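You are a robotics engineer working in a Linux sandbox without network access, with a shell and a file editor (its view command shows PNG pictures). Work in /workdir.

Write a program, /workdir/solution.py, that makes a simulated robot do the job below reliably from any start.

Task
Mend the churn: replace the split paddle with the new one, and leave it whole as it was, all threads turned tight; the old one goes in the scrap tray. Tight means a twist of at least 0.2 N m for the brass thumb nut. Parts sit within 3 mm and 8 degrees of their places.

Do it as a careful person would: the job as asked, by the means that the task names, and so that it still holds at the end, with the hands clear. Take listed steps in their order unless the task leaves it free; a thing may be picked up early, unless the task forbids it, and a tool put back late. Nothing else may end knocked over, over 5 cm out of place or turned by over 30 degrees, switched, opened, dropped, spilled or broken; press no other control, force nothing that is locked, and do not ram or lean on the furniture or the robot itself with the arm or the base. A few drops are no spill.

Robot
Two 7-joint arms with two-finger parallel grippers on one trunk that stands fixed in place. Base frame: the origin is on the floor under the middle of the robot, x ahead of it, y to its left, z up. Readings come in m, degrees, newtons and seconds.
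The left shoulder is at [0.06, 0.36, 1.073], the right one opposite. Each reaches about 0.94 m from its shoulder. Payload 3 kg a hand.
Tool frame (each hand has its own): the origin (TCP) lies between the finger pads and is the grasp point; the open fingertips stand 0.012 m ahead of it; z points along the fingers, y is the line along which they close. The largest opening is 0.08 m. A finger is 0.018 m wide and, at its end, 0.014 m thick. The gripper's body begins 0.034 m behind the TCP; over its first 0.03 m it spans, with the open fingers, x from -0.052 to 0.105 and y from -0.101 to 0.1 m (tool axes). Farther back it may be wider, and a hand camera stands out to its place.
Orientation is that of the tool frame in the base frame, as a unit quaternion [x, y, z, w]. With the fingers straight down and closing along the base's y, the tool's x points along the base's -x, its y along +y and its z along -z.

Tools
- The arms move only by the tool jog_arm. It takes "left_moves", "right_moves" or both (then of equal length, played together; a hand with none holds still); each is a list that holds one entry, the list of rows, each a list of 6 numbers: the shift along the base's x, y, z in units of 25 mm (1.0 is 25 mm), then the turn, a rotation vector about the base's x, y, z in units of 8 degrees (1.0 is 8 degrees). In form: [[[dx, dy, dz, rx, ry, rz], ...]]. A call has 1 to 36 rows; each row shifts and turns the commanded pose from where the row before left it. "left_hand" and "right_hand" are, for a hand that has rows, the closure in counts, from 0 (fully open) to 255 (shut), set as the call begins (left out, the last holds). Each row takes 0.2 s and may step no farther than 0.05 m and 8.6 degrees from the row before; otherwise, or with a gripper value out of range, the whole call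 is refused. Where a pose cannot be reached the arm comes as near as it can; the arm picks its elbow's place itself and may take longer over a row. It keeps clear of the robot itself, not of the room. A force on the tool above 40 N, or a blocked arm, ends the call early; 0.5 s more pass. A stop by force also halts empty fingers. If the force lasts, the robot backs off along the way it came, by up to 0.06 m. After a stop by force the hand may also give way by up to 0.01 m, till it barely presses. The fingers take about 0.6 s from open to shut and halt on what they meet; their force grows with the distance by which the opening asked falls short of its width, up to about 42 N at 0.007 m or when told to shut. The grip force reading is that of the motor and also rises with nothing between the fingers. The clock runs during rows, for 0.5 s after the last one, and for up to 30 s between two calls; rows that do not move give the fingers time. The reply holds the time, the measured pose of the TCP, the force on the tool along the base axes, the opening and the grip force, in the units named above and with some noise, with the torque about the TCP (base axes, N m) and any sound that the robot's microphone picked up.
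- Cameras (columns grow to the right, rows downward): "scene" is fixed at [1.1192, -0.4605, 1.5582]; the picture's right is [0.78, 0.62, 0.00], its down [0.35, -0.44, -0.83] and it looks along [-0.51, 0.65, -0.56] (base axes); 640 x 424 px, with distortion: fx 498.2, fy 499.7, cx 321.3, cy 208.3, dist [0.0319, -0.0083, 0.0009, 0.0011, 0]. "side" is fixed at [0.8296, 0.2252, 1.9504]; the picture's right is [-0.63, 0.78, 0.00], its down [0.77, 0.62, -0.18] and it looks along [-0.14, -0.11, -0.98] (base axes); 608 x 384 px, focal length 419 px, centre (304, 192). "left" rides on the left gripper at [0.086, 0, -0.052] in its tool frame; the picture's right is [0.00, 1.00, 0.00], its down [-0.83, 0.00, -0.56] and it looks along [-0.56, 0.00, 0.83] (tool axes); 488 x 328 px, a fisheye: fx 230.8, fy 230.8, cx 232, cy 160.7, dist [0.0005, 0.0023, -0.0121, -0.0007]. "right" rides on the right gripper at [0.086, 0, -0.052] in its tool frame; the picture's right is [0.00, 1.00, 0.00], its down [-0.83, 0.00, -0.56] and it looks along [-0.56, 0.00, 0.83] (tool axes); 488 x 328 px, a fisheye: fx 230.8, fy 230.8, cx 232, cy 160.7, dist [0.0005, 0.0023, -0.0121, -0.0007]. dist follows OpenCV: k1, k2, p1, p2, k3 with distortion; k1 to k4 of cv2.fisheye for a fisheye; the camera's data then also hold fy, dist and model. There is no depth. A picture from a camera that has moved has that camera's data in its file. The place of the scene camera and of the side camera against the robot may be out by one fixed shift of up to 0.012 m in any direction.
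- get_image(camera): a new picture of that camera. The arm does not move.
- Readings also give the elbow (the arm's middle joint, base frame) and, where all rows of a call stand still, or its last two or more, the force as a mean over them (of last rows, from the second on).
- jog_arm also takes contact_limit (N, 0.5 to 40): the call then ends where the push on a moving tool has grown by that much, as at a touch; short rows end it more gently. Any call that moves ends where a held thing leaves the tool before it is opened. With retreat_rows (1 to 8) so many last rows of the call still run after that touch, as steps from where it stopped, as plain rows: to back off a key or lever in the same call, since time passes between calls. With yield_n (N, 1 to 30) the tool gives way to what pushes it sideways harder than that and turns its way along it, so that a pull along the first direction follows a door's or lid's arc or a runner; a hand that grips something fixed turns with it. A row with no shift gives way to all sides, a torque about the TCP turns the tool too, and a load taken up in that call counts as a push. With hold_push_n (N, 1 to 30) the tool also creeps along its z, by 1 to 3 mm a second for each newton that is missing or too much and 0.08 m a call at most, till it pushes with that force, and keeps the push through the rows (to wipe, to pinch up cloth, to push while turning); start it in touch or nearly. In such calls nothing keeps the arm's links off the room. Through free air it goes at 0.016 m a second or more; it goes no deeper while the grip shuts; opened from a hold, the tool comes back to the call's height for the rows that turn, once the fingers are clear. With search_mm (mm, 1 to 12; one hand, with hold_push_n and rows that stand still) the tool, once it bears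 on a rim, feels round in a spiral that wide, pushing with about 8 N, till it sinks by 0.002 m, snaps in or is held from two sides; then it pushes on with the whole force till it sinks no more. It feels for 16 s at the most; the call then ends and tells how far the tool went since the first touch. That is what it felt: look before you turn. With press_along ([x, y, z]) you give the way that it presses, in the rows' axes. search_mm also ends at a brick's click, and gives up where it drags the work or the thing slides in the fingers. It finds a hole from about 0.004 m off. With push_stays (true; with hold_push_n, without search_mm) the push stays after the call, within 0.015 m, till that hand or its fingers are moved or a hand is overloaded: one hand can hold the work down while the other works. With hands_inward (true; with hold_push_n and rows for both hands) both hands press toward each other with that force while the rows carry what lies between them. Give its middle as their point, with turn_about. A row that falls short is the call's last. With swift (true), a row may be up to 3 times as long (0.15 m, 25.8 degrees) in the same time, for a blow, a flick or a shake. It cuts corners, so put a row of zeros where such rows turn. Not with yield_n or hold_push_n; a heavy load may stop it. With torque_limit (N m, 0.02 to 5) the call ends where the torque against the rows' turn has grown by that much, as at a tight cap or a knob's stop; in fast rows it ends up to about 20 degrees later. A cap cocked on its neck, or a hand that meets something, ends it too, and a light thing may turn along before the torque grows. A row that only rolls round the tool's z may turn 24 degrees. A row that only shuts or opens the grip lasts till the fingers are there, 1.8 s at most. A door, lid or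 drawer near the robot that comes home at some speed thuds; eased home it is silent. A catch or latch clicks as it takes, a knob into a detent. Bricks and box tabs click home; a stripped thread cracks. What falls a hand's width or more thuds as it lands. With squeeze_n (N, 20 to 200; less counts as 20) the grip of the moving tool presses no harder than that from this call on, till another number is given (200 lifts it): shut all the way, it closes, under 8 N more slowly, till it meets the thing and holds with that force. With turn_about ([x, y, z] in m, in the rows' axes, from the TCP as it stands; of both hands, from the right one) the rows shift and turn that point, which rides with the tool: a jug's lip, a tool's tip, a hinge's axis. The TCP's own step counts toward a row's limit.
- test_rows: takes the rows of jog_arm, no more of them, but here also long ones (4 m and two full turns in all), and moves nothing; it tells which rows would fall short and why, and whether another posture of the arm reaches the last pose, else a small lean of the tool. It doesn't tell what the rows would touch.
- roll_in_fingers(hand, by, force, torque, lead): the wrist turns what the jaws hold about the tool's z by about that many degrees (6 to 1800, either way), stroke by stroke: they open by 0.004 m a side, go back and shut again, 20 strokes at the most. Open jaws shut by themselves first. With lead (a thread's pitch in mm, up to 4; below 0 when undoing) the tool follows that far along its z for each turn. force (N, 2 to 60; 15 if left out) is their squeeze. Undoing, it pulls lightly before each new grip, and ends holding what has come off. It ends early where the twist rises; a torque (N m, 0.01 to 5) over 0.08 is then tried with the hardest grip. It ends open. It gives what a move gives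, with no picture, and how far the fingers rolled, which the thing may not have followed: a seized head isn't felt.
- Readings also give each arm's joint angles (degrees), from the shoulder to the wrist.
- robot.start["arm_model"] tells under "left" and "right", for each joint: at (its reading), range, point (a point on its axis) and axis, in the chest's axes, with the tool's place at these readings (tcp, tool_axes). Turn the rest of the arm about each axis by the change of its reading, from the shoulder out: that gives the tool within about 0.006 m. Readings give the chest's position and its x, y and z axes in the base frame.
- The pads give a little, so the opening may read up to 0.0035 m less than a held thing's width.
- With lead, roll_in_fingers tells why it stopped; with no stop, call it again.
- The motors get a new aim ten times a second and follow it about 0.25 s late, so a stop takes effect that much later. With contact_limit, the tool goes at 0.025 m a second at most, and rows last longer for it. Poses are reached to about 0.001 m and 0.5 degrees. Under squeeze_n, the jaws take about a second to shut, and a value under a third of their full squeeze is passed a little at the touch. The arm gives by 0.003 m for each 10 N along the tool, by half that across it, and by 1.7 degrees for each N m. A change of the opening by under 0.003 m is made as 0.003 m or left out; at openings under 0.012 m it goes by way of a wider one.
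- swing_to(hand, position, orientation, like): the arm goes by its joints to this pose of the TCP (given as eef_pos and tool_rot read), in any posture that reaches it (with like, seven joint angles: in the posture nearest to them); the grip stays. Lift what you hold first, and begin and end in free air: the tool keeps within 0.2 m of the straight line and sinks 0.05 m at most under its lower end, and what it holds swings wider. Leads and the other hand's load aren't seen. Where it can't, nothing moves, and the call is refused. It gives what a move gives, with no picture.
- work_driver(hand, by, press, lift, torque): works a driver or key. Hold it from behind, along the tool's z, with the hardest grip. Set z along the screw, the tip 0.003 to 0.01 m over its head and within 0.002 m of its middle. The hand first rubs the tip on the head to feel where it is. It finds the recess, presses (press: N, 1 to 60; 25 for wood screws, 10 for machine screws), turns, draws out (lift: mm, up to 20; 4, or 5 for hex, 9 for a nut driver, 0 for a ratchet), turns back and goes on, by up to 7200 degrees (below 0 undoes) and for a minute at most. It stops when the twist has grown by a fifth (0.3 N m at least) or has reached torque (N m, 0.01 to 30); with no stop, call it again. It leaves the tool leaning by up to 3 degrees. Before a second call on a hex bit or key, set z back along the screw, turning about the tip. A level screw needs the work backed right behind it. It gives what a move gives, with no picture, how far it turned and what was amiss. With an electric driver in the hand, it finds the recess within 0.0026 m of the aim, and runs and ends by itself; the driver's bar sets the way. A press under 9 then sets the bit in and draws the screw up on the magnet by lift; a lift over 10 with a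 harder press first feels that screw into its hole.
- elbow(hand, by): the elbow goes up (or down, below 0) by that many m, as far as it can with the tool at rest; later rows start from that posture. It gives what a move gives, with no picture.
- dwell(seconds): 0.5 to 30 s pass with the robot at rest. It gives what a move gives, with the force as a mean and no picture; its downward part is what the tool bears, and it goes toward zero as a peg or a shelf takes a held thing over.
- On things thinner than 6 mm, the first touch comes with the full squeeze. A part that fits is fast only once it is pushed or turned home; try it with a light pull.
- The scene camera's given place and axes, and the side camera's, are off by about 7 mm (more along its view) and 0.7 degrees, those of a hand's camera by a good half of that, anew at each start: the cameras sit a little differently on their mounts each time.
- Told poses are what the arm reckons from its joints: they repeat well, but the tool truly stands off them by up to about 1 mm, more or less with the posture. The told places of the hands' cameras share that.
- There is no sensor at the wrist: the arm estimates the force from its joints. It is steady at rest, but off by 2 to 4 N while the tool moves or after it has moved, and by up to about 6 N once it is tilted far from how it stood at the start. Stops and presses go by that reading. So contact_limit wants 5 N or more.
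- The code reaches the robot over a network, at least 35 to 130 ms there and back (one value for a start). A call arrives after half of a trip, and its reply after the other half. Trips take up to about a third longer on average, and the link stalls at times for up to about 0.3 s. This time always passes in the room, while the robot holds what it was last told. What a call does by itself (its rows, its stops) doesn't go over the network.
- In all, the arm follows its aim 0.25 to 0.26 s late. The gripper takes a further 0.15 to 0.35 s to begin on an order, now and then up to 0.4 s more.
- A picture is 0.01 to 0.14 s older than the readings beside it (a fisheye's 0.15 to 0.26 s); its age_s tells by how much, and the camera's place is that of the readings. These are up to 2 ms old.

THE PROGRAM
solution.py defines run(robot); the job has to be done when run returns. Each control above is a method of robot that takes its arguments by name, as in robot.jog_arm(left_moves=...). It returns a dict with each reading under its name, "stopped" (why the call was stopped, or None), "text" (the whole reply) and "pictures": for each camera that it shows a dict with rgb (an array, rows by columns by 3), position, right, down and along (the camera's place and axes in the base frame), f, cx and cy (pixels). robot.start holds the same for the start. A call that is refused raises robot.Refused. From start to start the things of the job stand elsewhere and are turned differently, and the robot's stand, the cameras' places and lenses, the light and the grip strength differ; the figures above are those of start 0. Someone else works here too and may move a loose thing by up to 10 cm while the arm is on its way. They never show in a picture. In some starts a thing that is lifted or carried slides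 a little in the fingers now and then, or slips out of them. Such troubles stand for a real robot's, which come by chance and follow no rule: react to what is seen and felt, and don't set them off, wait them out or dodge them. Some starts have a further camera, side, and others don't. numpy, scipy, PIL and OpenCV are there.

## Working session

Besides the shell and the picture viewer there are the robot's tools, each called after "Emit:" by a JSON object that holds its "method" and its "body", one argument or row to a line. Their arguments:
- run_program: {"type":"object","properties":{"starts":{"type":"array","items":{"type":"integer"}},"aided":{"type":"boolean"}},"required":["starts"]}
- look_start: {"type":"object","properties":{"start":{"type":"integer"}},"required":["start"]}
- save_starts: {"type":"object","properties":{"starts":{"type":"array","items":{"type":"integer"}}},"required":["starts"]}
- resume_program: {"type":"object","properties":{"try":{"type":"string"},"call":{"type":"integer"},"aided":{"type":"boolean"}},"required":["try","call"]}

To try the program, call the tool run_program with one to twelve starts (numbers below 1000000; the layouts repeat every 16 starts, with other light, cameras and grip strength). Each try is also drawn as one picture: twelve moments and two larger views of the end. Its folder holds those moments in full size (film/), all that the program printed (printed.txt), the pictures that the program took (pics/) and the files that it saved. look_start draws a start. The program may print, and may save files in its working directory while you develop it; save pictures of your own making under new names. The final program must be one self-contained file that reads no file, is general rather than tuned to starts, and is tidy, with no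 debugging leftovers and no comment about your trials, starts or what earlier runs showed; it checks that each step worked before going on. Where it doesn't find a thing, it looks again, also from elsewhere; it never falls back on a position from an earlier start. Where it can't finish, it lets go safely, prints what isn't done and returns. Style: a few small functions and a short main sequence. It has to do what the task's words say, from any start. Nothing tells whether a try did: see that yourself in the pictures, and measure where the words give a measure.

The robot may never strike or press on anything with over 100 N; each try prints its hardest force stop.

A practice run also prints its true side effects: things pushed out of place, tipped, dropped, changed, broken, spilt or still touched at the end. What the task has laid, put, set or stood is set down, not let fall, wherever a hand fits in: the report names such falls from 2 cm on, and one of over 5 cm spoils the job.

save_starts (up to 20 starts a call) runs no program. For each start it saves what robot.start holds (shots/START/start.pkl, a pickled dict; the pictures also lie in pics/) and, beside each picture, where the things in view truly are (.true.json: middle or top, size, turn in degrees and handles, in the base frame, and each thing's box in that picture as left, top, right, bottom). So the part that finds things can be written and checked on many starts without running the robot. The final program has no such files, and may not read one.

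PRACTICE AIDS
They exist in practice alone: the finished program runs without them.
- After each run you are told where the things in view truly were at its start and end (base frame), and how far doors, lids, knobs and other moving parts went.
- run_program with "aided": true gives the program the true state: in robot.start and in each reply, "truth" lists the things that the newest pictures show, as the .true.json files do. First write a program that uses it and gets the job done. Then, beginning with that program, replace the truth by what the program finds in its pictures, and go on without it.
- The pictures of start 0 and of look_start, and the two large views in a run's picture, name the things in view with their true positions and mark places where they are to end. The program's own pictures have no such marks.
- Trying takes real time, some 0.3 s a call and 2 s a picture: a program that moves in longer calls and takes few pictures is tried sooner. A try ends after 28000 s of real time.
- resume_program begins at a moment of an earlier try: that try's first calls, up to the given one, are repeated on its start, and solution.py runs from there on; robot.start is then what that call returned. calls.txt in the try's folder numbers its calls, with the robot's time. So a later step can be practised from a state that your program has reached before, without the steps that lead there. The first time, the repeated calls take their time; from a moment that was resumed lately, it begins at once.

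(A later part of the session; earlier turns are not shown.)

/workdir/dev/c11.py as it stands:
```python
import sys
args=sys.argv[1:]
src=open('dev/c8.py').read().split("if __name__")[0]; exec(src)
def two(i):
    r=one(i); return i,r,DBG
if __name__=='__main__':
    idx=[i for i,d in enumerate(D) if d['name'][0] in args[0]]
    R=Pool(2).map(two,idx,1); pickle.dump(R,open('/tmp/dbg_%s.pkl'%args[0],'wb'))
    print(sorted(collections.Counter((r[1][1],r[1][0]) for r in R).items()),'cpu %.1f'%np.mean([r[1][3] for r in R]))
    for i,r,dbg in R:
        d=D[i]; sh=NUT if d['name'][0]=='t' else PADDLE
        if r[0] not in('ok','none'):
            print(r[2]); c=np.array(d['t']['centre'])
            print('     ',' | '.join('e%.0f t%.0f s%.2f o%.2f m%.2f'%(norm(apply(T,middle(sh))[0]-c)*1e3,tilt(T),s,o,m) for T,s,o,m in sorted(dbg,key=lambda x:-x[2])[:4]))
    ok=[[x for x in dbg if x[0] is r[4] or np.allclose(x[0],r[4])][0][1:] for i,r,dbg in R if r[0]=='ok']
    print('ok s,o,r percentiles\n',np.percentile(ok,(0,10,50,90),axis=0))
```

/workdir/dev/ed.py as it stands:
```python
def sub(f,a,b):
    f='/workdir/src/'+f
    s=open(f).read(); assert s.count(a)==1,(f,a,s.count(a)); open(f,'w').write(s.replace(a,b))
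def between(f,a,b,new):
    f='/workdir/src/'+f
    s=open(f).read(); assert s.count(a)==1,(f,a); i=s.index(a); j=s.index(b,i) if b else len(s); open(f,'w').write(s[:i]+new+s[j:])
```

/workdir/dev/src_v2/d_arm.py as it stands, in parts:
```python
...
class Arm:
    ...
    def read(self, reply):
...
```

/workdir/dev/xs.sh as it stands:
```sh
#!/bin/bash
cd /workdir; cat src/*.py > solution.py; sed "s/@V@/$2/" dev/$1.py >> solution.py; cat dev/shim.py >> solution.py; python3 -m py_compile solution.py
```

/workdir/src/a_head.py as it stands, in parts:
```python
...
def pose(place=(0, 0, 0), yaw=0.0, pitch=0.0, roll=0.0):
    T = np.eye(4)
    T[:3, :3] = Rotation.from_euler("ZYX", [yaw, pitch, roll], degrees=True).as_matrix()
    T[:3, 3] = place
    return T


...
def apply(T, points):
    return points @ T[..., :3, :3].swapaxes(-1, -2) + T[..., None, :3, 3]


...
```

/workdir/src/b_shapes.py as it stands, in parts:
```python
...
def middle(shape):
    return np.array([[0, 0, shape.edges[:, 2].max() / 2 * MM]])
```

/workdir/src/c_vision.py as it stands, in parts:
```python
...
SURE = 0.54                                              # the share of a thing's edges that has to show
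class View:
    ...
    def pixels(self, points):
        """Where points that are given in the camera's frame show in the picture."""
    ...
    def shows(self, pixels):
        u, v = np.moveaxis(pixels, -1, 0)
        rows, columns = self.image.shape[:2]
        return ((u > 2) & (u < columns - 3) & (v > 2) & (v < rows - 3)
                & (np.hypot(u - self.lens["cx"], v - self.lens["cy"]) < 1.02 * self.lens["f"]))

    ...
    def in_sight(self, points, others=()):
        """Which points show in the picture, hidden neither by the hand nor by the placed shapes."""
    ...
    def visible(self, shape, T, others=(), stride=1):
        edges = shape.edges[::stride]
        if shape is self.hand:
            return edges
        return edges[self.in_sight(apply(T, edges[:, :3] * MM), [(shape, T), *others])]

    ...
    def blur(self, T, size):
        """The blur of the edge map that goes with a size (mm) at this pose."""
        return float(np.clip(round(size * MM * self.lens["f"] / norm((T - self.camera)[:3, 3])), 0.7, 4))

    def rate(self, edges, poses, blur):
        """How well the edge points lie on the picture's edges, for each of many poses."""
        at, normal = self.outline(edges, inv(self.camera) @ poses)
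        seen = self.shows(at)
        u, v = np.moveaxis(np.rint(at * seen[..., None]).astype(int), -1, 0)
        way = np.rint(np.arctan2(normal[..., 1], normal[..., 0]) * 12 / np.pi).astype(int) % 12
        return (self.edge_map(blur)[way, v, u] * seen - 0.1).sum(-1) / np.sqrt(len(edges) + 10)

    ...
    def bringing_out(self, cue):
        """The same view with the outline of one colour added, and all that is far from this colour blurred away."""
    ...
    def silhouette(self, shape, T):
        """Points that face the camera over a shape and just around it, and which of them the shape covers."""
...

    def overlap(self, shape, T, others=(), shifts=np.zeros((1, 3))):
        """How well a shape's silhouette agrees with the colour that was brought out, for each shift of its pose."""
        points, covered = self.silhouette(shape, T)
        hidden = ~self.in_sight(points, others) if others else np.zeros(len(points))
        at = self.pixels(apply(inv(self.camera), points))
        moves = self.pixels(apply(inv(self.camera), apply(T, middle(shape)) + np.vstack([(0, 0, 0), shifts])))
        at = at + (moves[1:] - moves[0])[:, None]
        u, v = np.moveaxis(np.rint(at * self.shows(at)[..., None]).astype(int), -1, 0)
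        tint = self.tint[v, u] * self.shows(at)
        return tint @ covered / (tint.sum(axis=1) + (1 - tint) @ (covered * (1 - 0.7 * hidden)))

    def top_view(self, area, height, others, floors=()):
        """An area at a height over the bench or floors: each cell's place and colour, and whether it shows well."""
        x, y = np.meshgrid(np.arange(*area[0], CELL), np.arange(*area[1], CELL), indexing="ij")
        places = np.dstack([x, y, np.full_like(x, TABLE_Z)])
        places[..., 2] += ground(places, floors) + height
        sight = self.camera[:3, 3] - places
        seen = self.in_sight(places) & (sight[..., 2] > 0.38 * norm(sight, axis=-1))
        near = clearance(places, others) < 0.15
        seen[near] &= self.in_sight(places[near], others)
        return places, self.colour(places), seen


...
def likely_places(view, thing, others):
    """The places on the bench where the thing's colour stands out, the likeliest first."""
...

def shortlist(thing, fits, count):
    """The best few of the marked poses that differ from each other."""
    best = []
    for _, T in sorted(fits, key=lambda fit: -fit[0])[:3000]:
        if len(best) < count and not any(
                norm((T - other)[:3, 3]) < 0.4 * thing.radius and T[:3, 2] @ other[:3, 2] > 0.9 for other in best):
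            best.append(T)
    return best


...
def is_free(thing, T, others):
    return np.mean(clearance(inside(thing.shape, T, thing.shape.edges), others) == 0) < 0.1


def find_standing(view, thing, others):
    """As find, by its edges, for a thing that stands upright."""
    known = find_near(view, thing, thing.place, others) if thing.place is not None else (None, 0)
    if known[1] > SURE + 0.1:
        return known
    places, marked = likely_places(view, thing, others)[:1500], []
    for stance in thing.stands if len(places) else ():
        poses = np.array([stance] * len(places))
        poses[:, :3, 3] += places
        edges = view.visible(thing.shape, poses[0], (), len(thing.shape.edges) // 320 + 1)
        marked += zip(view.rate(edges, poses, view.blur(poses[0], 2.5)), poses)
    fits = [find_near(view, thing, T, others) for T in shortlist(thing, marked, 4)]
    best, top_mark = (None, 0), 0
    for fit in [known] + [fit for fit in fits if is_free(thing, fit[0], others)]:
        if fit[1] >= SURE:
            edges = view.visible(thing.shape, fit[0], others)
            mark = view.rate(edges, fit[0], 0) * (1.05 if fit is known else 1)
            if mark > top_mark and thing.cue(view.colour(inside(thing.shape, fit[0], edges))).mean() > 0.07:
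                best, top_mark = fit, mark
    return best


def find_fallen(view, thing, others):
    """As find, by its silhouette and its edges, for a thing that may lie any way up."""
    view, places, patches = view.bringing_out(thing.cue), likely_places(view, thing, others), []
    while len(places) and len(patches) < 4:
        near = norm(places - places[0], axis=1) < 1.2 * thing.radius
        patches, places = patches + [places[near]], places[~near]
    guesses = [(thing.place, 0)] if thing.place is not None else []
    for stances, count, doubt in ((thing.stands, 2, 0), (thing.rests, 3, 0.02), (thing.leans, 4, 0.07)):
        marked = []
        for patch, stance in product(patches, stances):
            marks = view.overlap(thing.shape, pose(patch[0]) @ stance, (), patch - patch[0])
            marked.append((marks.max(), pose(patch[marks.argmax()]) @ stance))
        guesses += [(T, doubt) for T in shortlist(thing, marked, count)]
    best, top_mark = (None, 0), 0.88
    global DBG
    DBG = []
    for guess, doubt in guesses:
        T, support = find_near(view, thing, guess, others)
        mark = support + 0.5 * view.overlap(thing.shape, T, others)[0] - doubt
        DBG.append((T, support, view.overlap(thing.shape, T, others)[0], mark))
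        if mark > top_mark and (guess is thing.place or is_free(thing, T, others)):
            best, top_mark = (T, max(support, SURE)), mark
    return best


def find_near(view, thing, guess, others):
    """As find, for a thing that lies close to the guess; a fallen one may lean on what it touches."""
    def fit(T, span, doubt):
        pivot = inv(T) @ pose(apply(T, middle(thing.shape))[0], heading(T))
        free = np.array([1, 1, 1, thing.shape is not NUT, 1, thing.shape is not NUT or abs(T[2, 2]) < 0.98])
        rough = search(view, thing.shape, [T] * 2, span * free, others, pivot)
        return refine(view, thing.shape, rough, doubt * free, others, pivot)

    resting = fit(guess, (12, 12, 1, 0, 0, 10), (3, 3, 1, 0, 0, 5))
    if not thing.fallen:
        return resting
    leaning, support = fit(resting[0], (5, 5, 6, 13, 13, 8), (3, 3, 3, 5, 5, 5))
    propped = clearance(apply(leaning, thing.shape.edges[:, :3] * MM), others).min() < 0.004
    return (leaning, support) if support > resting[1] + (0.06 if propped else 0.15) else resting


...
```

View /workdir/view/a.png

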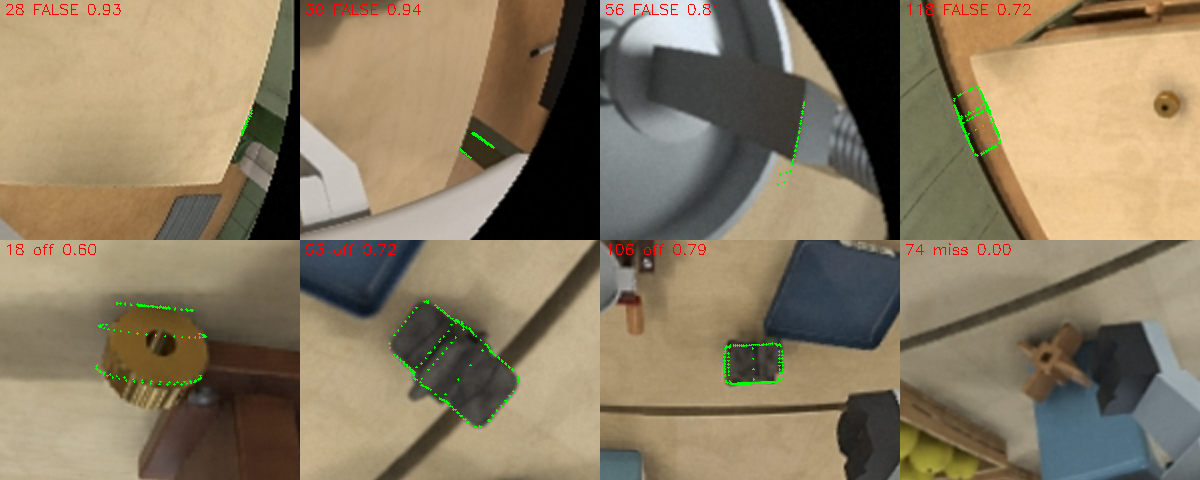

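```bash
cd /workdir; cat > /tmp/e.py <<'E'
exec(open('/workdir/dev/ed.py').read())
between('c_vision.py','    def overlap(self','    def top_view(','''    def overlap(self, shape, T, shifts, others=()):
        """How well a shape's silhouette agrees with the colour that was brought out, for each shift of its pose."""
        points, covered = self.silhouette(shape, T)
        seen = self.in_sight(points, others) if others else np.ones(len(points), bool)
        moves = self.pixels(apply(inv(self.camera), apply(T, middle(shape)) + np.vstack([(0, 0, 0), shifts])))
        at = self.pixels(apply(inv(self.camera), points)) + (moves[1:] - moves[0])[:, None]
        u, v = np.moveaxis(np.rint(at * self.shows(at)[..., None]).astype(int), -1, 0)
        tint = self.tint[v, u] * self.shows(at) * seen
        return tint @ covered / (tint.sum(axis=1) + (1 - tint) @ (covered * np.where(seen, 1, 0.5)))

''')
between('c_vision.py','def find_fallen(','def find_near(','''def find_fallen(view, thing, others):
    """As find, by its silhouette and its edges, for a thing that may lie any way up."""
    view, places, patches = view.bringing_out(thing.cue), likely_places(view, thing, others), []
    while len(places) and len(patches) < 4:
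        near = norm(places - places[0], axis=1) < 1.2 * thing.radius
        patches, places = patches + [places[near]], places[~near]
    guesses = [(thing.place, 0)] if thing.place is not None else []
    for stances, count, doubt in ((thing.stands, 2, 0), (thing.rests, 3, 0.02), (thing.leans, 4, 0.1)):
        marked = []
        for patch, stance in product(patches, stances):
            overlaps = view.overlap(thing.shape, pose(patch[0]) @ stance, patch - patch[0])
            best = np.argsort(-overlaps)[:12]
            if overlaps.max() > 0.4:
                marks, poses = marks_at(view, thing.shape, stance, patch[best])
                marked += zip(overlaps[best] + 0.1 * marks, poses)
        guesses += [(T, doubt) for T in shortlist(thing, marked, count)]
    best, top_mark = (None, 0), 0.88
    global DBG
    DBG = []
    for guess, doubt in guesses:
        T, support = find_near(view, thing, guess, others)
        overlap = view.overlap(thing.shape, T, [(0, 0, 0)], others)[0]
        mark = support + 0.5 * overlap - doubt
        DBG.append((T, support, overlap, mark))
        if mark > top_mark and overlap > 0.4 and (guess is thing.place or is_free(thing, T, others)):
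            best, top_mark = (T, max(support, SURE)), mark
    return best


''')
sub('c_vision.py','''        poses = np.array([stance] * len(places))
        poses[:, :3, 3] += places
        edges = view.visible(thing.shape, poses[0], (), len(thing.shape.edges) // 320 + 1)
        marked += zip(view.rate(edges, poses, view.blur(poses[0], 2.5)), poses)
''','''        marked += zip(*marks_at(view, thing.shape, stance, places))
''')
sub('c_vision.py','def shortlist(','''def marks_at(view, shape, stance, places):
    """How well a shape's edges fit in one stance at each of many places, and these poses."""
    poses = np.array([stance] * len(places))
    poses[:, :3, 3] += places
    edges = view.visible(shape, poses[0], (), len(shape.edges) // 320 + 1)
    return view.rate(edges, poses, view.blur(poses[0], 2.5)), poses


def shortlist(''')
E
python3 /tmp/e.py; time python3 dev/c11.py snt | grep -v "024_start0#1[67]\|  e[3-9][0-9][0-9] "
```

```text
[(('new paddle', 'FALSE'), 1), (('new paddle', 'miss'), 4), (('new paddle', 'none'), 3), (('new paddle', 'ok'), 14), (('split paddle', 'miss'), 2), (('split paddle', 'none'), 11), (('split paddle', 'off'), 4), (('split paddle', 'ok'), 37), (('thumb nut', 'none'), 18), (('thumb nut', 'ok'), 37)] cpu 4.4
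miss 55 022_start30#77 split true 90 d 0.52 vis 0.8 
miss 79 024_start0#180 new p true 90 d 0.80 vis 1.0 
off 103 024_start4#82 split true 90 d 0.42 vis 1.0 [632. 140. 892.] tilt 100 s 0.63 err 3.0
      e2 t91 s0.61 o0.80 m0.91 | e3 t100 s0.63 o0.77 m0.99 | e2 t80 s0.51 o0.76 m0.79 | e12 t80 s0.47 o0.74 m0.74
off 105 024_start5#74 split true 27 d 0.34 vis 1.0 [853. 246. 886.] tilt 25 s 0.63 err 10.7
      e16 t38 s0.60 o0.82 m0.91 | e6 t20 s0.55 o0.80 m0.85 | e11 t25 s0.63 o0.80 m1.03 | e4 t40 s0.57 o0.75 m0.85
off 106 024_start5#76 split true 27 d 0.57 vis 1.0 [852. 241. 892.] tilt 40 s 0.80 err 6.4
      e14 t25 s0.64 o0.83 m1.06 | e10 t60 s0.54 o0.82 m0.85 | e8 t120 s0.54 o0.81 m0.93 | e18 t40 s0.79 o0.76 m1.07
off 108 024_start5#80 split true 27 d 0.57 vis 1.0 [849. 240. 894.] tilt 40 s 0.76 err 3.4
      e7 t60 s0.55 o0.83 m0.87 | e4 t40 s0.74 o0.76 m1.03 | e3 t40 s0.76 o0.75 m1.04 | e10 t40 s0.59 o0.71 m0.85
FALSE 118 024_start7#138 new p true 90 d 1.35 vis 0.0 [ 961. -338.  898.] tilt 35 s 0.71 err 1484.5
      e1495 t40 s0.66 o0.68 m0.90 | e1402 t40 s0.56 o0.65 m0.78 | e1397 t40 s0.51 o0.65 m0.74 | e1485 t35 s0.71 o0.64 m0.93
miss 122 024_start8#82 split true 0 d 0.39 vis 1.0 
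      e100 t60 s0.25 o0.49 m0.40 | e110 t80 s0.28 o0.44 m0.40 | e97 t60 s0.34 o0.40 m0.44 | e102 t85 s0.45 o0.37 m0.54
ok s,o,r percentiles
 [[0.5312 0.4435 0.9041]
 [0.6537 0.6325 1.0263]
 [0.814  0.8607 1.2222]
 [0.9057 0.913  1.3311]]
real	4m59.401s
user	9m32.838s
sys	0m7.477s
```

```bash
cd /workdir; cat > /tmp/e.py <<'E'
exec(open('/workdir/dev/ed.py').read())
sub('c_vision.py','''    global DBG
    DBG = []
''','')
sub('c_vision.py','''        DBG.append((T, support, overlap, mark))
''','')
E
python3 /tmp/e.py; cat dev/x3.py; cat dev/mock.py | head -60; time python3 dev/mock.py 4 | tail
```

```text
# ---- experiment: let go of a part on purpose somewhere along its way, then recover it
VARIANT='@V@'
_ARM=[None]; _follow=Arm.follow; _RNG=[None]
def _truth(arm,name):
    for cam in ('scene',):
        rep=arm.robot.r.get_image(camera=cam)
        for t in rep.get('truth') or []:
            if name in t['name']: return t
def _dropping(self,path,opening=None,**o):
    job=_ARM[0]
    if job is None or not self.load or o or len(path)<4 or norm((path[-1]-self.aim)[:2,3])<.05: return _follow(self,path,opening,**o)
    _ARM[0]=None; rng=_RNG[0]
    P=np.array([T[:3,3] for T in [self.aim,*path]]); s=np.r_[0,np.cumsum(norm(np.diff(P,axis=0),axis=1))]
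    k=int(np.searchsorted(s,rng.uniform(0,s[-1]*.97)))-1; k=max(k,0)
    if k: _follow(self,path[:k])
    thing,self.load=self.load,None; at=self.tool@inv(self.held.pose); c=job.churn.place[:3,3]
    rest=[T for T in path[k:] if norm((T-self.aim)[:3,3])>.02 and T[2,3]>self.aim[2,3]-.035][:2] or [self.aim]
    rest=[T for A,B in zip([self.aim]+rest,rest) for T in self.path(A,B,.045)]
    _follow(self,rest,self.held.width+.002); self.robot.r.dwell(seconds=2)
    t=_truth(self,thing.name)
    print('DROP',thing.name,'from',((at[:3,3]-c)*1e3).round(),'->',t and (((np.array(t['centre'])-c)*1e3).round(),t['tilt']))
    self.aim=self.tool
    raise Slipped('dropped')
Arm.follow=_dropping
def _round(job,f):
    if _RNG[0] is None: _RNG[0]=np.random.default_rng(int(job.churn.place[0,3]*1e9)%100000)
    _ARM[0]=job; t=_N[1]; f(job); print('  recovered in %.0f s'%(_N[1]-t)); _flush()
def nut_drops(job):
    for f in (park_nut,seat_nut,park_nut,park_again,park_again): _round(job,f)
def park_again(job):
    _ARM[0]=None; pick(job,job.nut,parking(job,job.nut)); job.arm.travel(raised(job.churn.place@THREAD_START@pose(yaw=30*int(_RNG[0].integers(-2,3))),.02)@NUT_GRIP@DOWN)
    _ARM[0]=job; park_nut(job)
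def paddle_drops(job):
    park_nut(job); _round(job,scrap_old_paddle); _round(job,fit_new_paddle)
    _round(job,lambda job:carry(job,job.new,parking(job,job.new))); _round(job,fit_new_paddle)
STEPS=(calibrate,survey,undo_nut,nut_drops if VARIANT=='nut' else paddle_drops)
import sys,copy
exec(open('dev/lib.py').read())
S0=pickle.load(open('shots/0/start.pkl','rb'))
LAY=[]
for i in range(16):
    tr=start_truth(i); s=pickle.load(open(f'shots/{i}/start.pkl','rb'))
    LAY.append((tr,{k:tool_of(s,k) for k in('left','right')}))
class Mock:
    class Refused(Exception): pass
    def __init__(s,i,rng=None):
        tr,s.T=copy.deepcopy(LAY[i]); s.w={'left':.08,'right':.08}; s.t=0; s.held={}; s.turns=6.7; s.n=0; s.minroom=1; s.pics=0; s.log=[]
        ch=pose((*tr['split paddle']['centre'][:2],.86))
        s.P={'churn':ch,'split paddle':ch@PADDLE_SEAT,'thumb nut':ch@NUT_SEAT,'new paddle':pose((*tr['new paddle']['centre'][:2],.86),tr['new paddle']['yaw']),'scrap tray':pose((*(tr['scrap tray'].get('top') or tr['scrap tray']['centre'])[:2],.86),tr['scrap tray']['yaw'])}
        if rng is not None:
            while 1:
                a=rng.uniform(0,6.28); T=pose(np.array([np.cos(a),np.sin(a),0])*rng.uniform(.03,.1))@s.P['new paddle']@pose(yaw=rng.uniform(0,90)); r=T[:3,3]-ch[:3,3]
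                if -.05<r[0]<.25 and abs(r[1])<.41 and clearance(T[:3,3][None],[(CHURN,ch),(TRAY,s.P['scrap tray'])])[0]>.05: break
            s.P['new paddle']=T
        s.start=dict(s.reply(),arm_model=S0['arm_model'],pictures={'left':0,'right':0}); s.start['chest position']=S0['chest position']
    def reply(s,stopped=None):
        r={'stopped':stopped,'time':s.t,'text':''}
        for k in s.T: r.update({k+'_eef_pos':s.T[k][:3,3].copy(),k+'_tool_rot':Rotation.from_matrix(s.T[k][:3,:3]).as_quat(),k+'_gripper_width':s.w[k],k+'_gripper_force':20*(k in s.held),k+'_ft_torque':[0,0,getattr(s,'tw',0)*(s.w[k]<.03)]})
        return r
    def get_image(s,camera): s.t+=.6; s.pics+=1; return dict(s.reply(),pictures={camera:0})
    def roll_in_fingers(s,**k): s.t+=10; return dict(s.reply(),**{'fingers rolled':5})
    def jog_arm(s,**k):
        side='left' if 'left_moves' in k else 'right'; rows=np.array(k[side+'_moves'][0]); s.t+=.6; s.n+=1; arm=Arm.__new__(Arm); arm.shoulder=np.array([.06,.36 if side=='left' else -.36,1.073]); arm.sign=1 if side=='left' else -1
        assert 1<=len(rows)<=36
        if side+'_hand' in k:
            w=.08*(1-k[side+'_hand']/255); s.t+=.6*(len(rows)==1)
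            if side in s.held and w<s.w[side]: pass
            elif w>.01: s.held.pop(side,None); s.w[side]=w; s.tw=0
            else:
                s.w[side]=0
                for n,T in s.P.items():
                    d=(inv(T)@s.T[side])[:3,3]
                    if n=='thumb nut' and norm(d-[0,0,.016])<.006 or 'paddle' in n and (abs(norm(d[:2])-.031)<.004 or norm(d[:2])<.004) and abs(d[2]-.032)<.006:
                        s.w[side]=.0272 if 'nut' in n else .006 if norm(d[:2])>.02 else .0368; s.held[side]=(n,inv(s.T[side])@T)
        for r in rows:
            sh,an=norm(r[:3])*.025,norm(r[3:])*8
            if sh>.05 or an>(24 if norm(r[3:5])<.05 and sh<.001 else 8.6): raise s.Refused(f'row {r}')
            s.t+=max(.2,sh/.025 if 'contact_limit' in k else 0)
            T=s.T[side].copy(); T[:3,3]+=r[:3]*.025; T[:3,:3]=Rotation.from_rotvec(r[3:]*8,degrees=True).as_matrix()@T[:3,:3]
            n,H=s.held.get(side,(None,0)); ch=s.P['churn']
            onstud=n=='thumb nut' and norm(s.P[n][:2,3]-ch[:2,3])<.002 and s.P[n][2,3]<1.017
            if onstud:
                if s.turns>0 and r[2]>.1 and abs(r[5])<.01: return s.reply('contact')
                s.turns=max(0,s.turns-r[5]*8/360)
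                s.tw=.4*(s.turns>6.0 and r[5]<0); s.turns=min(s.turns,6.0) if r[5]<0 else s.turns
            if n:
                N=T@H; floor=.86
                if norm(N[:2,3]-ch[:2,3])<.003: floor=.964 if 'paddle' in n else 1.0155 if s.turns==0 and abs(r[5])<1 else 1.0
                elif norm(N[:2,3]-s.P['scrap tray'][:2,3])<.05: floor=.864
                if N[2,3]<floor-1e-4 and r[2]<0:
                    T[2,3]+=floor-N[2,3]; s.T[side]=T; s.P[n]=T@H; return s.reply('contact')
                s.P[n]=N
                if onstud and s.turns>0 and r[5]<0: s.P[n][2,3]=1.008+(6-s.turns)*.00125
            s.T[side]=T
            if arm.spare_reach(T)<-.003: s.log.append(('reach',side,round(arm.spare_reach(T),3)))
            if abs(arm.numbers(T)[3]-arm.middle_yaw(T))>160: s.log.append(('twist',side))Traceback (most recent call last):
  File "/workdir/dev/mock.py", line 85, in <module>
    R=Mock(i%16,rng); R.choice=None; rel=(R.P['new paddle']-R.P['churn'])[:2,3]; t=time.time(); run(R)
  File "/workdir/dev/mock.py", line 11, in __init__
    tr,s.T=copy.deepcopy(LAY[i]); s.w={'left':.08,'right':.08}; s.t=0; s.held={}; s.turns=6.7; s.n=0; s.minroom=1; s.pics=0; s.log=[]
           ^^^^^^^^^^^^^
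AttributeError: 'function' object has no attribute 'deepcopy'

real	0m0.783s
user	0m0.653s
sys	0m0.132s
```

```bash
cd /workdir; sed -i 's/^import sys,copy/import sys\nfrom copy import deepcopy/; s/copy.deepcopy/deepcopy/' dev/mock.py; time python3 dev/mock.py 16 | tail -18; dev/xs.sh x3 paddle
```

```text
The thumb nut is home and stands a twist of 0.40 N m.
The churn is mended.
10 churn [0.68 0.1 ] rel [ 0.031 -0.248] ('right', 7, 0.0368) t 294 calls 130 pics 14 room 0.012 cpu 1.8 []
The thumb nut is home and stands a twist of 0.40 N m.
The churn is mended.
11 churn [0.68 0.1 ] rel [ 0.141 -0.194] ('right', 7, 0.0368) t 294 calls 130 pics 14 room 0.012 cpu 1.8 []
The thumb nut is home and stands a twist of 0.40 N m.
The churn is mended.
12 churn [0.63 0.2 ] rel [ 0.02  -0.113] ('right', 21, 0.0368) t 295 calls 130 pics 14 room 0.012 cpu 2.0 []
The thumb nut is home and stands a twist of 0.40 N m.
The churn is mended.
13 churn [0.68 0.05] rel [ 0.075 -0.136] ('right', 0, 0.0368) t 289 calls 130 pics 14 room 0.012 cpu 1.8 []
The thumb nut is home and stands a twist of 0.40 N m.
The churn is mended.
14 churn [0.68 0.05] rel [-0.023 -0.268] ('right', 0, 0.0368) t 294 calls 130 pics 14 room 0.012 cpu 1.8 []
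The thumb nut is home and stands a twist of 0.40 N m.
The churn is mended.
15 churn [0.68 0.05] rel [ 0.055 -0.297] ('right', 0, 0.0368) t 305 calls 132 pics 14 room 0.012 cpu 2.1 []
real	0m30.458s
user	0m30.051s
sys	0m0.058s
```

Emit:
{"method": "run_program", "body": {
  "starts": [1,2,3,4,5,6,8,9,10,11],
  "aided": true
}}

```text
start 1: the program ran to its end; ended at 421 s after 200 calls; force stops 0; side effects: dasher split was dropped, not set down; picture: runs/025_start1/film.png
truly, at the start (base frame, m): new paddle middle [0.755, 0.025, 0.882], turned -69.0 degrees; brass thumb nut middle [0.73, 0.15, 1.017], turned -90.0 degrees; split paddle middle [0.73, 0.15, 0.986], turned -90.0 degrees; scrap tray top [0.784, 0.35, 0.864], turned -79.0 degrees; scrap tray middle [0.784, 0.35, 0.871], turned -79.0 degrees
truly, at the end (base frame, m): new paddle middle [0.73, 0.15, 0.986], turned -180.0 degrees; brass thumb nut middle [0.708, -0.081, 0.869], turned 69.0 degrees; split paddle middle [0.786, 0.35, 0.886], turned 101.0 degrees; scrap tray top [0.784, 0.35, 0.864], turned -79.0 degrees
truly, parts that move: ripening tomato tray slides from 0 (shut) to 270 (open) mm: 0 at the start, 0 to 0 on the way, 0 at the end; keeper tray slides from 0 (shut) to 270 (open) mm: 0.1 at the start, 0.1 to 0.1 on the way, 0.1 at the end; winter lemon tray slides from 0 (shut) to 270 (open) mm: 0 at the start, 0 to 0 on the way, 0 at the end; early quince tray slides from 0 (shut) to 270 (open) mm: 0 at the start, 0 to 0 on the way, 0 at the end; pippin tray slides from 0 (shut) to 270 (open) mm: 0 at the start, 0 to 0 on the way, 0 at the end; pearmain tray slides from 0 (shut) to 270 (open) mm: 0 at the start, 0 to 0 on the way, 0 at the end;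 produce scale pan slides from -1 (shut) to 14 (open) mm: 0 at the start, 0 to 0 on the way, 0 at the end
#76 DROP split paddle from [ 27.  99. 175.] -> (array([ 36., 215.,  26.]), 180)
#76 dropped; looking for it
#92   recovered in 55 s
#102 DROP new paddle from [  24. -124.  112.] -> (array([  63., -164.,   33.]), 90)
#102 dropped; looking for it
#120   recovered in 69 s
#130 DROP new paddle from [ -6.  95. 175.] -> (array([ 17., 135.,  39.]), 154)
#130 dropped; looking for it
#146   recovered in 62 s
#155 DROP new paddle from [ -28. -305.  142.] -> (array([ 176., -414.,   33.]), 90)
#155 dropped; looking for it
#189   recovered in 116 s
#189 The churn is mended.
robot time 421.2

start 2: the program ran to its end; ended at 397 s after 196 calls; force stops 0; side effects: none; picture: runs/025_start2/film.png
truly, at the start (base frame, m): new paddle middle [0.733, -0.116, 0.882], turned -20.0 degrees; brass thumb nut middle [0.68, 0.05, 1.017], turned -90.0 degrees; split paddle middle [0.68, 0.05, 0.986], turned -90.0 degrees; scrap tray top [0.814, 0.224, 0.864], turned -108.0 degrees
truly, at the end (base frame, m): new paddle middle [0.68, 0.05, 0.986], turned 180.0 degrees; brass thumb nut middle [0.66, 0.22, 0.869], turned 87.0 degrees; split paddle middle [0.816, 0.224, 0.886], turned -78.0 degrees; scrap tray top [0.814, 0.224, 0.864], turned -108.0 degrees
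truly, parts that move: ripening tomato tray slides from 0 (shut) to 270 (open) mm: 0 at the start, 0 to 0 on the way, 0 at the end; keeper tray slides from 0 (shut) to 270 (open) mm: 0.1 at the start, 0.1 to 0.1 on the way, 0.1 at the end; pippin tray slides from 0 (shut) to 270 (open) mm: 0 at the start, 0 to 0 on the way, 0 at the end; pearmain tray slides from 0 (shut) to 270 (open) mm: 0 at the start, 0 to 0 on the way, 0 at the end; produce scale pan slides from -1 (shut) to 14 (open) mm: 0 at the start, 0 to 0 on the way, 0 at the end; winter lemon tray slides from 0 (shut) to 270 (open) mm: 0 at the start, 0 to 0 on the way, 0 at the end; early quince tray slides from 0 (shut) to 270 (open) mm: 0 at the start, 0 to 0 on the way, 0 at the end
#73 DROP split paddle from [135. 172. 102.] -> (array([132., 182.,  26.]), 0)
#73 dropped; looking for it
#89   recovered in 55 s
#99 DROP new paddle from [  53. -165.  112.] -> (array([  67., -164.,   22.]), 0)
#99 dropped; looking for it
#118   recovered in 65 s
#128 DROP new paddle from [ -0. 289.  99.] -> (array([-24., 289.,  22.]), 0)
#128 dropped; looking for it
#144   recovered in 62 s
#153 DROP new paddle from [ -0. 225. 174.] -> (array([-29., 123.,  33.]), 90)
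#153 dropped; looking for it
#185   recovered in 102 s
#185 The churn is mended.
robot time 396.6

start 3: the program ran to its end; ended at 717 s after 218 calls; force stops 0; side effects: dasher new on the floor; dasher split was dropped, not set down; picture: runs/025_start3/film.png
truly, at the start (base frame, m): new paddle middle [0.813, 0.051, 0.882], turned 109.0 degrees; brass thumb nut middle [0.68, 0.15, 1.017], turned -90.0 degrees; split paddle middle [0.68, 0.15, 0.986], turned -90.0 degrees; scrap tray top [0.761, 0.354, 0.864], turned -58.0 degrees
truly, at the end (base frame, m): new paddle middle [0.018, 0.914, 0.022], turned 134.0 degrees; brass thumb nut middle [0.682, -0.023, 0.869], turned 60.0 degrees; split paddle middle [0.763, 0.354, 0.886], turned -118.0 degrees; scrap tray top [0.76, 0.354, 0.864], turned -58.0 degrees
truly, parts that move: ripening tomato tray slides from 0 (shut) to 270 (open) mm: 0 at the start, 0 to 0 on the way, 0 at the end; keeper tray slides from 0 (shut) to 270 (open) mm: 0.1 at the start, 0.1 to 0.1 on the way, 0.1 at the end; winter lemon tray slides from 0 (shut) to 270 (open) mm: 0 at the start, 0 to 0 on the way, 0 at the end; early quince tray slides from 0 (shut) to 270 (open) mm: 0 at the start, 0 to 0 on the way, 0 at the end; pippin tray slides from 0 (shut) to 270 (open) mm: 0 at the start, 0 to 0 on the way, 0 at the end; pearmain tray slides from 0 (shut) to 270 (open) mm: 0 at the start, 0 to 0 on the way, 0 at the end; produce scale pan slides from -1 (shut) to 14 (open) mm: 0 at the start, 0 to 0 on the way, 0 at the end
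#71 DROP split paddle from [ 49. 115. 175.] -> (array([ 82., 192.,  26.]), 0)
#71 dropped; looking for it
#87   recovered in 53 s
#97 DROP new paddle from [118. -92. 174.] -> (array([155., -55.,  22.]), 0)
#97 dropped; looking for it
#118   recovered in 90 s
#127 DROP new paddle from [ -5. -97. 176.] -> (array([-662.,  764., -838.]), 0)
#127 dropped; looking for it
#209 Stopped: neither hand gets at the new paddle. Not done: paddle drops
robot time 716.6

start 4: the program ran to its end; ended at 376 s after 183 calls; force stops 0; side effects: none; picture: runs/025_start4/film.png
truly, at the start (base frame, m): new paddle middle [0.802, -0.18, 0.882], turned 114.0 degrees; brass thumb nut middle [0.68, 0.05, 1.017], turned -90.0 degrees; split paddle middle [0.68, 0.05, 0.986], turned -90.0 degrees; scrap tray top [0.697, 0.249, 0.864], turned -93.0 degrees
truly, at the end (base frame, m): new paddle middle [0.68, 0.05, 0.986], turned 0.0 degrees; brass thumb nut middle [0.658, -0.105, 0.869], turned 92.0 degrees; split paddle middle [0.686, 0.249, 0.886], turned -112.0 degrees; scrap tray top [0.697, 0.249, 0.864], turned -93.0 degrees
truly, parts that move: ripening tomato tray slides from 0 (shut) to 270 (open) mm: 0 at the start, 0 to 0 on the way, 0 at the end; keeper tray slides from 0 (shut) to 270 (open) mm: 0.1 at the start, 0.1 to 0.1 on the way, 0.1 at the end; winter lemon tray slides from 0 (shut) to 270 (open) mm: 0 at the start, 0 to 0 on the way, 0 at the end; early quince tray slides from 0 (shut) to 270 (open) mm: 0 at the start, 0 to 0 on the way, 0 at the end; pippin tray slides from 0 (shut) to 270 (open) mm: 0 at the start, 0 to 0 on the way, 0 at the end; pearmain tray slides from 0 (shut) to 270 (open) mm: 0 at the start, 0 to 0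 on the way, 0 at the end; produce scale pan slides from -1 (shut) to 14 (open) mm: 0 at the start, 0 to 0 on the way, 0 at the end
#75 DROP split paddle from [ 18. 194. 101.] -> (array([ 18., 195.,  26.]), 0)
#75 dropped; looking for it
#91   recovered in 57 s
#101 DROP new paddle from [  61. -115.  175.] -> (array([ 171., -262.,   22.]), 180)
#101 dropped; looking for it
#119   recovered in 66 s
#130 DROP new paddle from [ -0.   1. 176.] -> (array([ 67., 184.,  38.]), 24)
#130 dropped; looking for it
#146   recovered in 69 s
#155 DROP new paddle from [193. 126.  79.] -> (array([195., 122.,  22.]), 0)
#155 dropped; looking for it
#172   recovered in 64 s
#172 The churn is mended.
robot time 375.6

start 5: the program ran to its end; ended at 629 s after 222 calls; force stops 0; side effects: dasher new on the floor; dasher split was dropped, not set down; picture: runs/025_start5/film.png
truly, at the start (base frame, m): new paddle middle [0.67, -0.081, 0.882], turned 50.0 degrees; brass thumb nut middle [0.68, 0.05, 1.017], turned -90.0 degrees; split paddle middle [0.68, 0.05, 0.986], turned -90.0 degrees; scrap tray top [0.761, 0.342, 0.864], turned -101.0 degrees; scrap tray middle [0.761, 0.342, 0.871], turned -101.0 degrees
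truly, at the end (base frame, m): new paddle middle [0.5, 0.424, 0.022], turned 176.0 degrees; brass thumb nut middle [0.697, 0.2, 0.869], turned -35.0 degrees; split paddle middle [0.763, 0.344, 0.886], turned -101.0 degrees; scrap tray top [0.761, 0.342, 0.864], turned -101.0 degrees
truly, parts that move: keeper tray slides from 0 (shut) to 270 (open) mm: 0.1 at the start, 0.1 to 0.1 on the way, 0.1 at the end; ripening tomato tray slides from 0 (shut) to 270 (open) mm: 0 at the start, 0 to 0 on the way, 0 at the end; pippin tray slides from 0 (shut) to 270 (open) mm: 0 at the start, 0 to 0 on the way, 0 at the end; pearmain tray slides from 0 (shut) to 270 (open) mm: 0 at the start, 0 to 0 on the way, 0 at the end; winter lemon tray slides from 0 (shut) to 270 (open) mm: 0 at the start, 0 to 0 on the way, 0 at the end; produce scale pan slides from -1 (shut) to 14 (open) mm: 0 at the start, 0 to 0 on the way, 0 at the end
#69 DROP split paddle from [ 75. 293. 151.] -> (array([ 69., 297.,  26.]), 0)
#69 dropped; looking for it
#81 the split paddle slipped out of the fingers; looking for it
#99   recovered in 100 s
#108 DROP new paddle from [ -10. -132.   48.] -> (array([ -12., -130.,   22.]), 0)
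#108 dropped; looking for it
#125   recovered in 61 s
#135 DROP new paddle from [  1.   1. 177.] -> (array([-180.,  374., -838.]), 0)
#135 dropped; looking for it
#213 Stopped: the new paddle is nowhere to be seen. Not done: paddle drops
robot time 628.7

start 6: the program ran to its end; ended at 376 s after 185 calls; force stops 0; side effects: dasher split was dropped, not set down; picture: runs/025_start6/film.png
truly, at the start (base frame, m): new paddle middle [0.747, -0.127, 0.882], turned -144.0 degrees; brass thumb nut middle [0.68, 0.15, 1.017], turned -90.0 degrees; split paddle middle [0.68, 0.15, 0.986], turned -90.0 degrees; scrap tray top [0.753, 0.389, 0.864], turned -99.0 degrees
truly, at the end (base frame, m): new paddle middle [0.68, 0.15, 0.986], turned -179.0 degrees; brass thumb nut middle [0.677, -0.022, 0.869], turned 62.0 degrees; split paddle middle [0.753, 0.391, 0.886], turned -98.0 degrees; scrap tray top [0.753, 0.389, 0.864], turned -99.0 degrees
truly, parts that move: ripening tomato tray slides from 0 (shut) to 270 (open) mm: 0 at the start, 0 to 0 on the way, 0 at the end; keeper tray slides from 0 (shut) to 270 (open) mm: 0.1 at the start, 0.1 to 0.1 on the way, 0.1 at the end; winter lemon tray slides from 0 (shut) to 270 (open) mm: 0 at the start, 0 to 0 on the way, 0 at the end; early quince tray slides from 0 (shut) to 270 (open) mm: 0 at the start, 0 to 0 on the way, 0 at the end; pippin tray slides from 0 (shut) to 270 (open) mm: 0 at the start, 0 to 0 on the way, 0 at the end; pearmain tray slides from 0 (shut) to 270 (open) mm: 0 at the start, 0 to 0 on the way, 0 at the end; produce scale pan slides from -1 (shut) to 14 (open) mm: 0 at the start, 0 to 0 on the way, 0 at the end
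#71 DROP split paddle from [ 56. 176. 175.] -> (array([ 73., 236.,  25.]), 0)
#71 dropped; looking for it
#87   recovered in 55 s
#100 DROP new paddle from [ 24. -60. 173.] -> (array([ -42., -206.,   21.]), 0)
#100 dropped; looking for it
#120   recovered in 78 s
#129 DROP new paddle from [ -0.  -1. 174.] -> None
#129 dropped; looking for it
#148   recovered in 65 s
#157 DROP new paddle from [ -21. -351.  110.] -> (array([ -36., -333.,   21.]), 180)
#157 dropped; looking for it
#174   recovered in 64 s
#174 The churn is mended.
robot time 376.1

start 8: the program ran to its end; ended at 745 s after 342 calls; force stops 0; side effects: none; picture: runs/025_start8/film.png
truly, at the start (base frame, m): new paddle middle [0.775, 0.135, 0.882], turned -154.0 degrees; brass thumb nut middle [0.63, 0.2, 1.017], turned -90.0 degrees; split paddle middle [0.63, 0.2, 0.986], turned -90.0 degrees; scrap tray top [0.65, 0.384, 0.864], turned -80.0 degrees; scrap tray middle [0.65, 0.384, 0.871], turned -80.0 degrees
truly, at the end (base frame, m): new paddle middle [0.63, 0.2, 0.986], turned 90.0 degrees; brass thumb nut middle [0.588, 0.049, 0.869], turned 63.0 degrees; split paddle middle [0.653, 0.382, 0.897], turned 161.0 degrees; scrap tray top [0.65, 0.385, 0.864], turned -80.0 degrees; scrap tray middle [0.65, 0.385, 0.871], turned -80.0 degrees
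truly, parts that move: ripening tomato tray slides from 0 (shut) to 270 (open) mm: 0 at the start, 0 to 0 on the way, 0 at the end; keeper tray slides from 0 (shut) to 270 (open) mm: 0.1 at the start, 0.1 to 0.1 on the way, 0.1 at the end; winter lemon tray slides from 0 (shut) to 270 (open) mm: 0 at the start, 0 to 0 on the way, 0 at the end; early quince tray slides from 0 (shut) to 270 (open) mm: 0 at the start, 0 to 0 on the way, 0 at the end; pippin tray slides from 0 (shut) to 270 (open) mm: 0 at the start, 0 to 0 on the way, 0 at the end; pearmain tray slides from 0 (shut) to 270 (open) mm: 0 at the start, 0 to 0 on the way, 0 at the end; produce scale pan slides from -1 (shut) to 14 (open) mm: 0 at the start, 0 to 0 on the way, 0 at the end
#75 DROP split paddle from [  5.  60. 175.] -> (array([-22., 232.,  43.]), 90)
#75 dropped; looking for it
#249   recovered in 449 s
#259 DROP new paddle from [ 65. -28. 173.] -> None
#259 dropped; looking for it
#278   recovered in 70 s
#287 DROP new paddle from [169.  92. 176.] -> (array([215., 115.,  21.]), 180)
#287 dropped; looking for it
#303   recovered in 52 s
#312 DROP new paddle from [198. 108.  80.] -> (array([185., 108.,  21.]), 180)
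#312 dropped; looking for it
#331   recovered in 58 s
#331 The churn is mended.
robot time 745.0

start 9: the program ran to its end; ended at 215 s after 110 calls; force stops 0; side effects: dasher split was dropped, not set down; picture: runs/025_start9/film.png
truly, at the start (base frame, m): new paddle middle [0.851, -0.03, 0.882], turned -10.0 degrees; brass thumb nut middle [0.68, 0.05, 1.017], turned -90.0 degrees; split paddle middle [0.68, 0.05, 0.986], turned -90.0 degrees; scrap tray top [0.746, 0.23, 0.864], turned -96.0 degrees; scrap tray middle [0.746, 0.23, 0.871], turned -96.0 degrees
truly, at the end (base frame, m): new paddle middle [0.952, 0.034, 0.882], turned -96.0 degrees; brass thumb nut middle [0.661, -0.122, 0.869], turned 88.0 degrees; split paddle middle [0.749, 0.231, 0.886], turned -96.0 degrees; scrap tray top [0.746, 0.23, 0.864], turned -96.0 degrees
truly, parts that move: ripening tomato tray slides from 0 (shut) to 270 (open) mm: 0 at the start, 0 to 0 on the way, 0 at the end; keeper tray slides from 0 (shut) to 270 (open) mm: 0.1 at the start, 0.1 to 0.1 on the way, 0.1 at the end; winter lemon tray slides from 0 (shut) to 270 (open) mm: 0 at the start, 0 to 0 on the way, 0 at the end; early quince tray slides from 0 (shut) to 270 (open) mm: 0 at the start, 0 to 0 on the way, 0 at the end; pippin tray slides from 0 (shut) to 270 (open) mm: 0 at the start, 0 to 0 on the way, 0 at the end; pearmain tray slides from 0 (shut) to 270 (open) mm: 0 at the start, 0 to 0 on the way, 0 at the end; produce scale pan slides from -1 (shut) to 14 (open) mm: 0 at the start, 0 to 0 on the way, 0 at the end
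#72 DROP split paddle from [ 58. 146. 174.] -> (array([ 74., 186.,  25.]), 0)
#72 dropped; looking for it
#88   recovered in 53 s
#98 DROP new paddle from [168. -81.  78.] -> (array([272., -16.,  21.]), 180)
#98 dropped; looking for it
#103 Stopped: neither hand gets at the new paddle. Not done: paddle drops
robot time 215.3

start 10: the program ran to its end; ended at 392 s after 185 calls; force stops 0; side effects: none; picture: runs/025_start10/film.png
truly, at the start (base frame, m): new paddle middle [0.711, -0.148, 0.882], turned -116.0 degrees; brass thumb nut middle [0.68, 0.1, 1.017], turned -90.0 degrees; split paddle middle [0.68, 0.1, 0.986], turned -90.0 degrees; scrap tray top [0.822, 0.3, 0.864], turned -72.0 degrees
truly, at the end (base frame, m): new paddle middle [0.68, 0.1, 0.986], turned -180.0 degrees; brass thumb nut middle [0.689, 0.233, 0.869], turned 41.0 degrees; split paddle middle [0.819, 0.298, 0.886], turned -102.0 degrees; scrap tray top [0.819, 0.3, 0.864], turned -72.0 degrees
truly, parts that move: ripening tomato tray slides from 0 (shut) to 270 (open) mm: 0 at the start, 0 to 0 on the way, 0 at the end; keeper tray slides from 0 (shut) to 270 (open) mm: 0.1 at the start, 0.1 to 0.1 on the way, 0.1 at the end; pippin tray slides from 0 (shut) to 270 (open) mm: 0 at the start, 0 to 0 on the way, 0 at the end; pearmain tray slides from 0 (shut) to 270 (open) mm: 0 at the start, 0 to 0 on the way, 0 at the end; produce scale pan slides from -1 (shut) to 14 (open) mm: 0 at the start, 0 to 0 on the way, 0 at the end; winter lemon tray slides from 0 (shut) to 270 (open) mm: 0 at the start, 0 to 0 on the way, 0 at the end; early quince tray slides from 0 (shut) to 270 (open) mm: 0 at the start, 0 to 0 on the way, 0 at the end
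#74 DROP split paddle from [ 36.  49. 175.] -> (array([ 62., 102.,  22.]), 0)
#74 dropped; looking for it
#89   recovered in 60 s
#99 DROP new paddle from [  31. -247.   80.] -> (array([  39., -239.,   22.]), 0)
#99 dropped; looking for it
#118   recovered in 81 s
#129 DROP new paddle from [-18. 270. 149.] -> (array([-16., 271.,  22.]), 0)
#129 dropped; looking for it
#146   recovered in 64 s
#155 DROP new paddle from [-16. 235. 175.] -> (array([  8., 246.,  22.]), 0)
#155 dropped; looking for it
#174   recovered in 65 s
#174 The churn is mended.
robot time 391.7

start 11: the program ran to its end; ended at 418 s after 202 calls; force stops 0; side effects: none; picture: runs/025_start11/film.png
truly, at the start (base frame, m): new paddle middle [0.821, -0.094, 0.882], turned 18.0 degrees; brass thumb nut middle [0.68, 0.1, 1.017], turned -90.0 degrees; split paddle middle [0.68, 0.1, 0.986], turned -90.0 degrees; scrap tray top [0.726, 0.371, 0.864], turned -96.0 degrees
truly, at the end (base frame, m): new paddle middle [0.68, 0.1, 0.986], turned 0.0 degrees; brass thumb nut middle [0.661, -0.07, 0.869], turned 88.0 degrees; split paddle middle [0.726, 0.371, 0.886], turned -96.0 degrees; scrap tray top [0.726, 0.372, 0.864], turned -96.0 degrees
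truly, parts that move: keeper tray slides from 0 (shut) to 270 (open) mm: 0.1 at the start, 0.1 to 0.1 on the way, 0.1 at the end; ripening tomato tray slides from 0 (shut) to 270 (open) mm: 0 at the start, 0 to 0 on the way, 0 at the end; winter lemon tray slides from 0 (shut) to 270 (open) mm: 0 at the start, 0 to 0 on the way, 0 at the end; early quince tray slides from 0 (shut) to 270 (open) mm: 0 at the start, 0 to 0 on the way, 0 at the end; pippin tray slides from 0 (shut) to 270 (open) mm: 0 at the start, 0 to 0 on the way, 0 at the end; pearmain tray slides from 0 (shut) to 270 (open) mm: 0 at the start, 0 to 0 on the way, 0 at the end; produce scale pan slides from -1 (shut) to 14 (open) mm: 0 at the start, 0 to 0 on the way, 0 at the end
#77 DROP split paddle from [ 17. 102. 175.] -> (array([ 19., 163.,  33.]), 30)
#77 dropped; looking for it
#108   recovered in 86 s
#118 DROP new paddle from [ 54. -86. 174.] -> (array([ 132., -256.,   22.]), 0)
#118 dropped; looking for it
#137   recovered in 80 s
#147 DROP new paddle from [139. 135. 175.] -> (array([117., 134.,  22.]), 0)
#147 dropped; looking for it
#166   recovered in 75 s
#175 DROP new paddle from [156. 133.  78.] -> (array([151., 133.,  22.]), 0)
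#175 dropped; looking for it
#191   recovered in 58 s
#191 The churn is mended.
robot time 418.1
```

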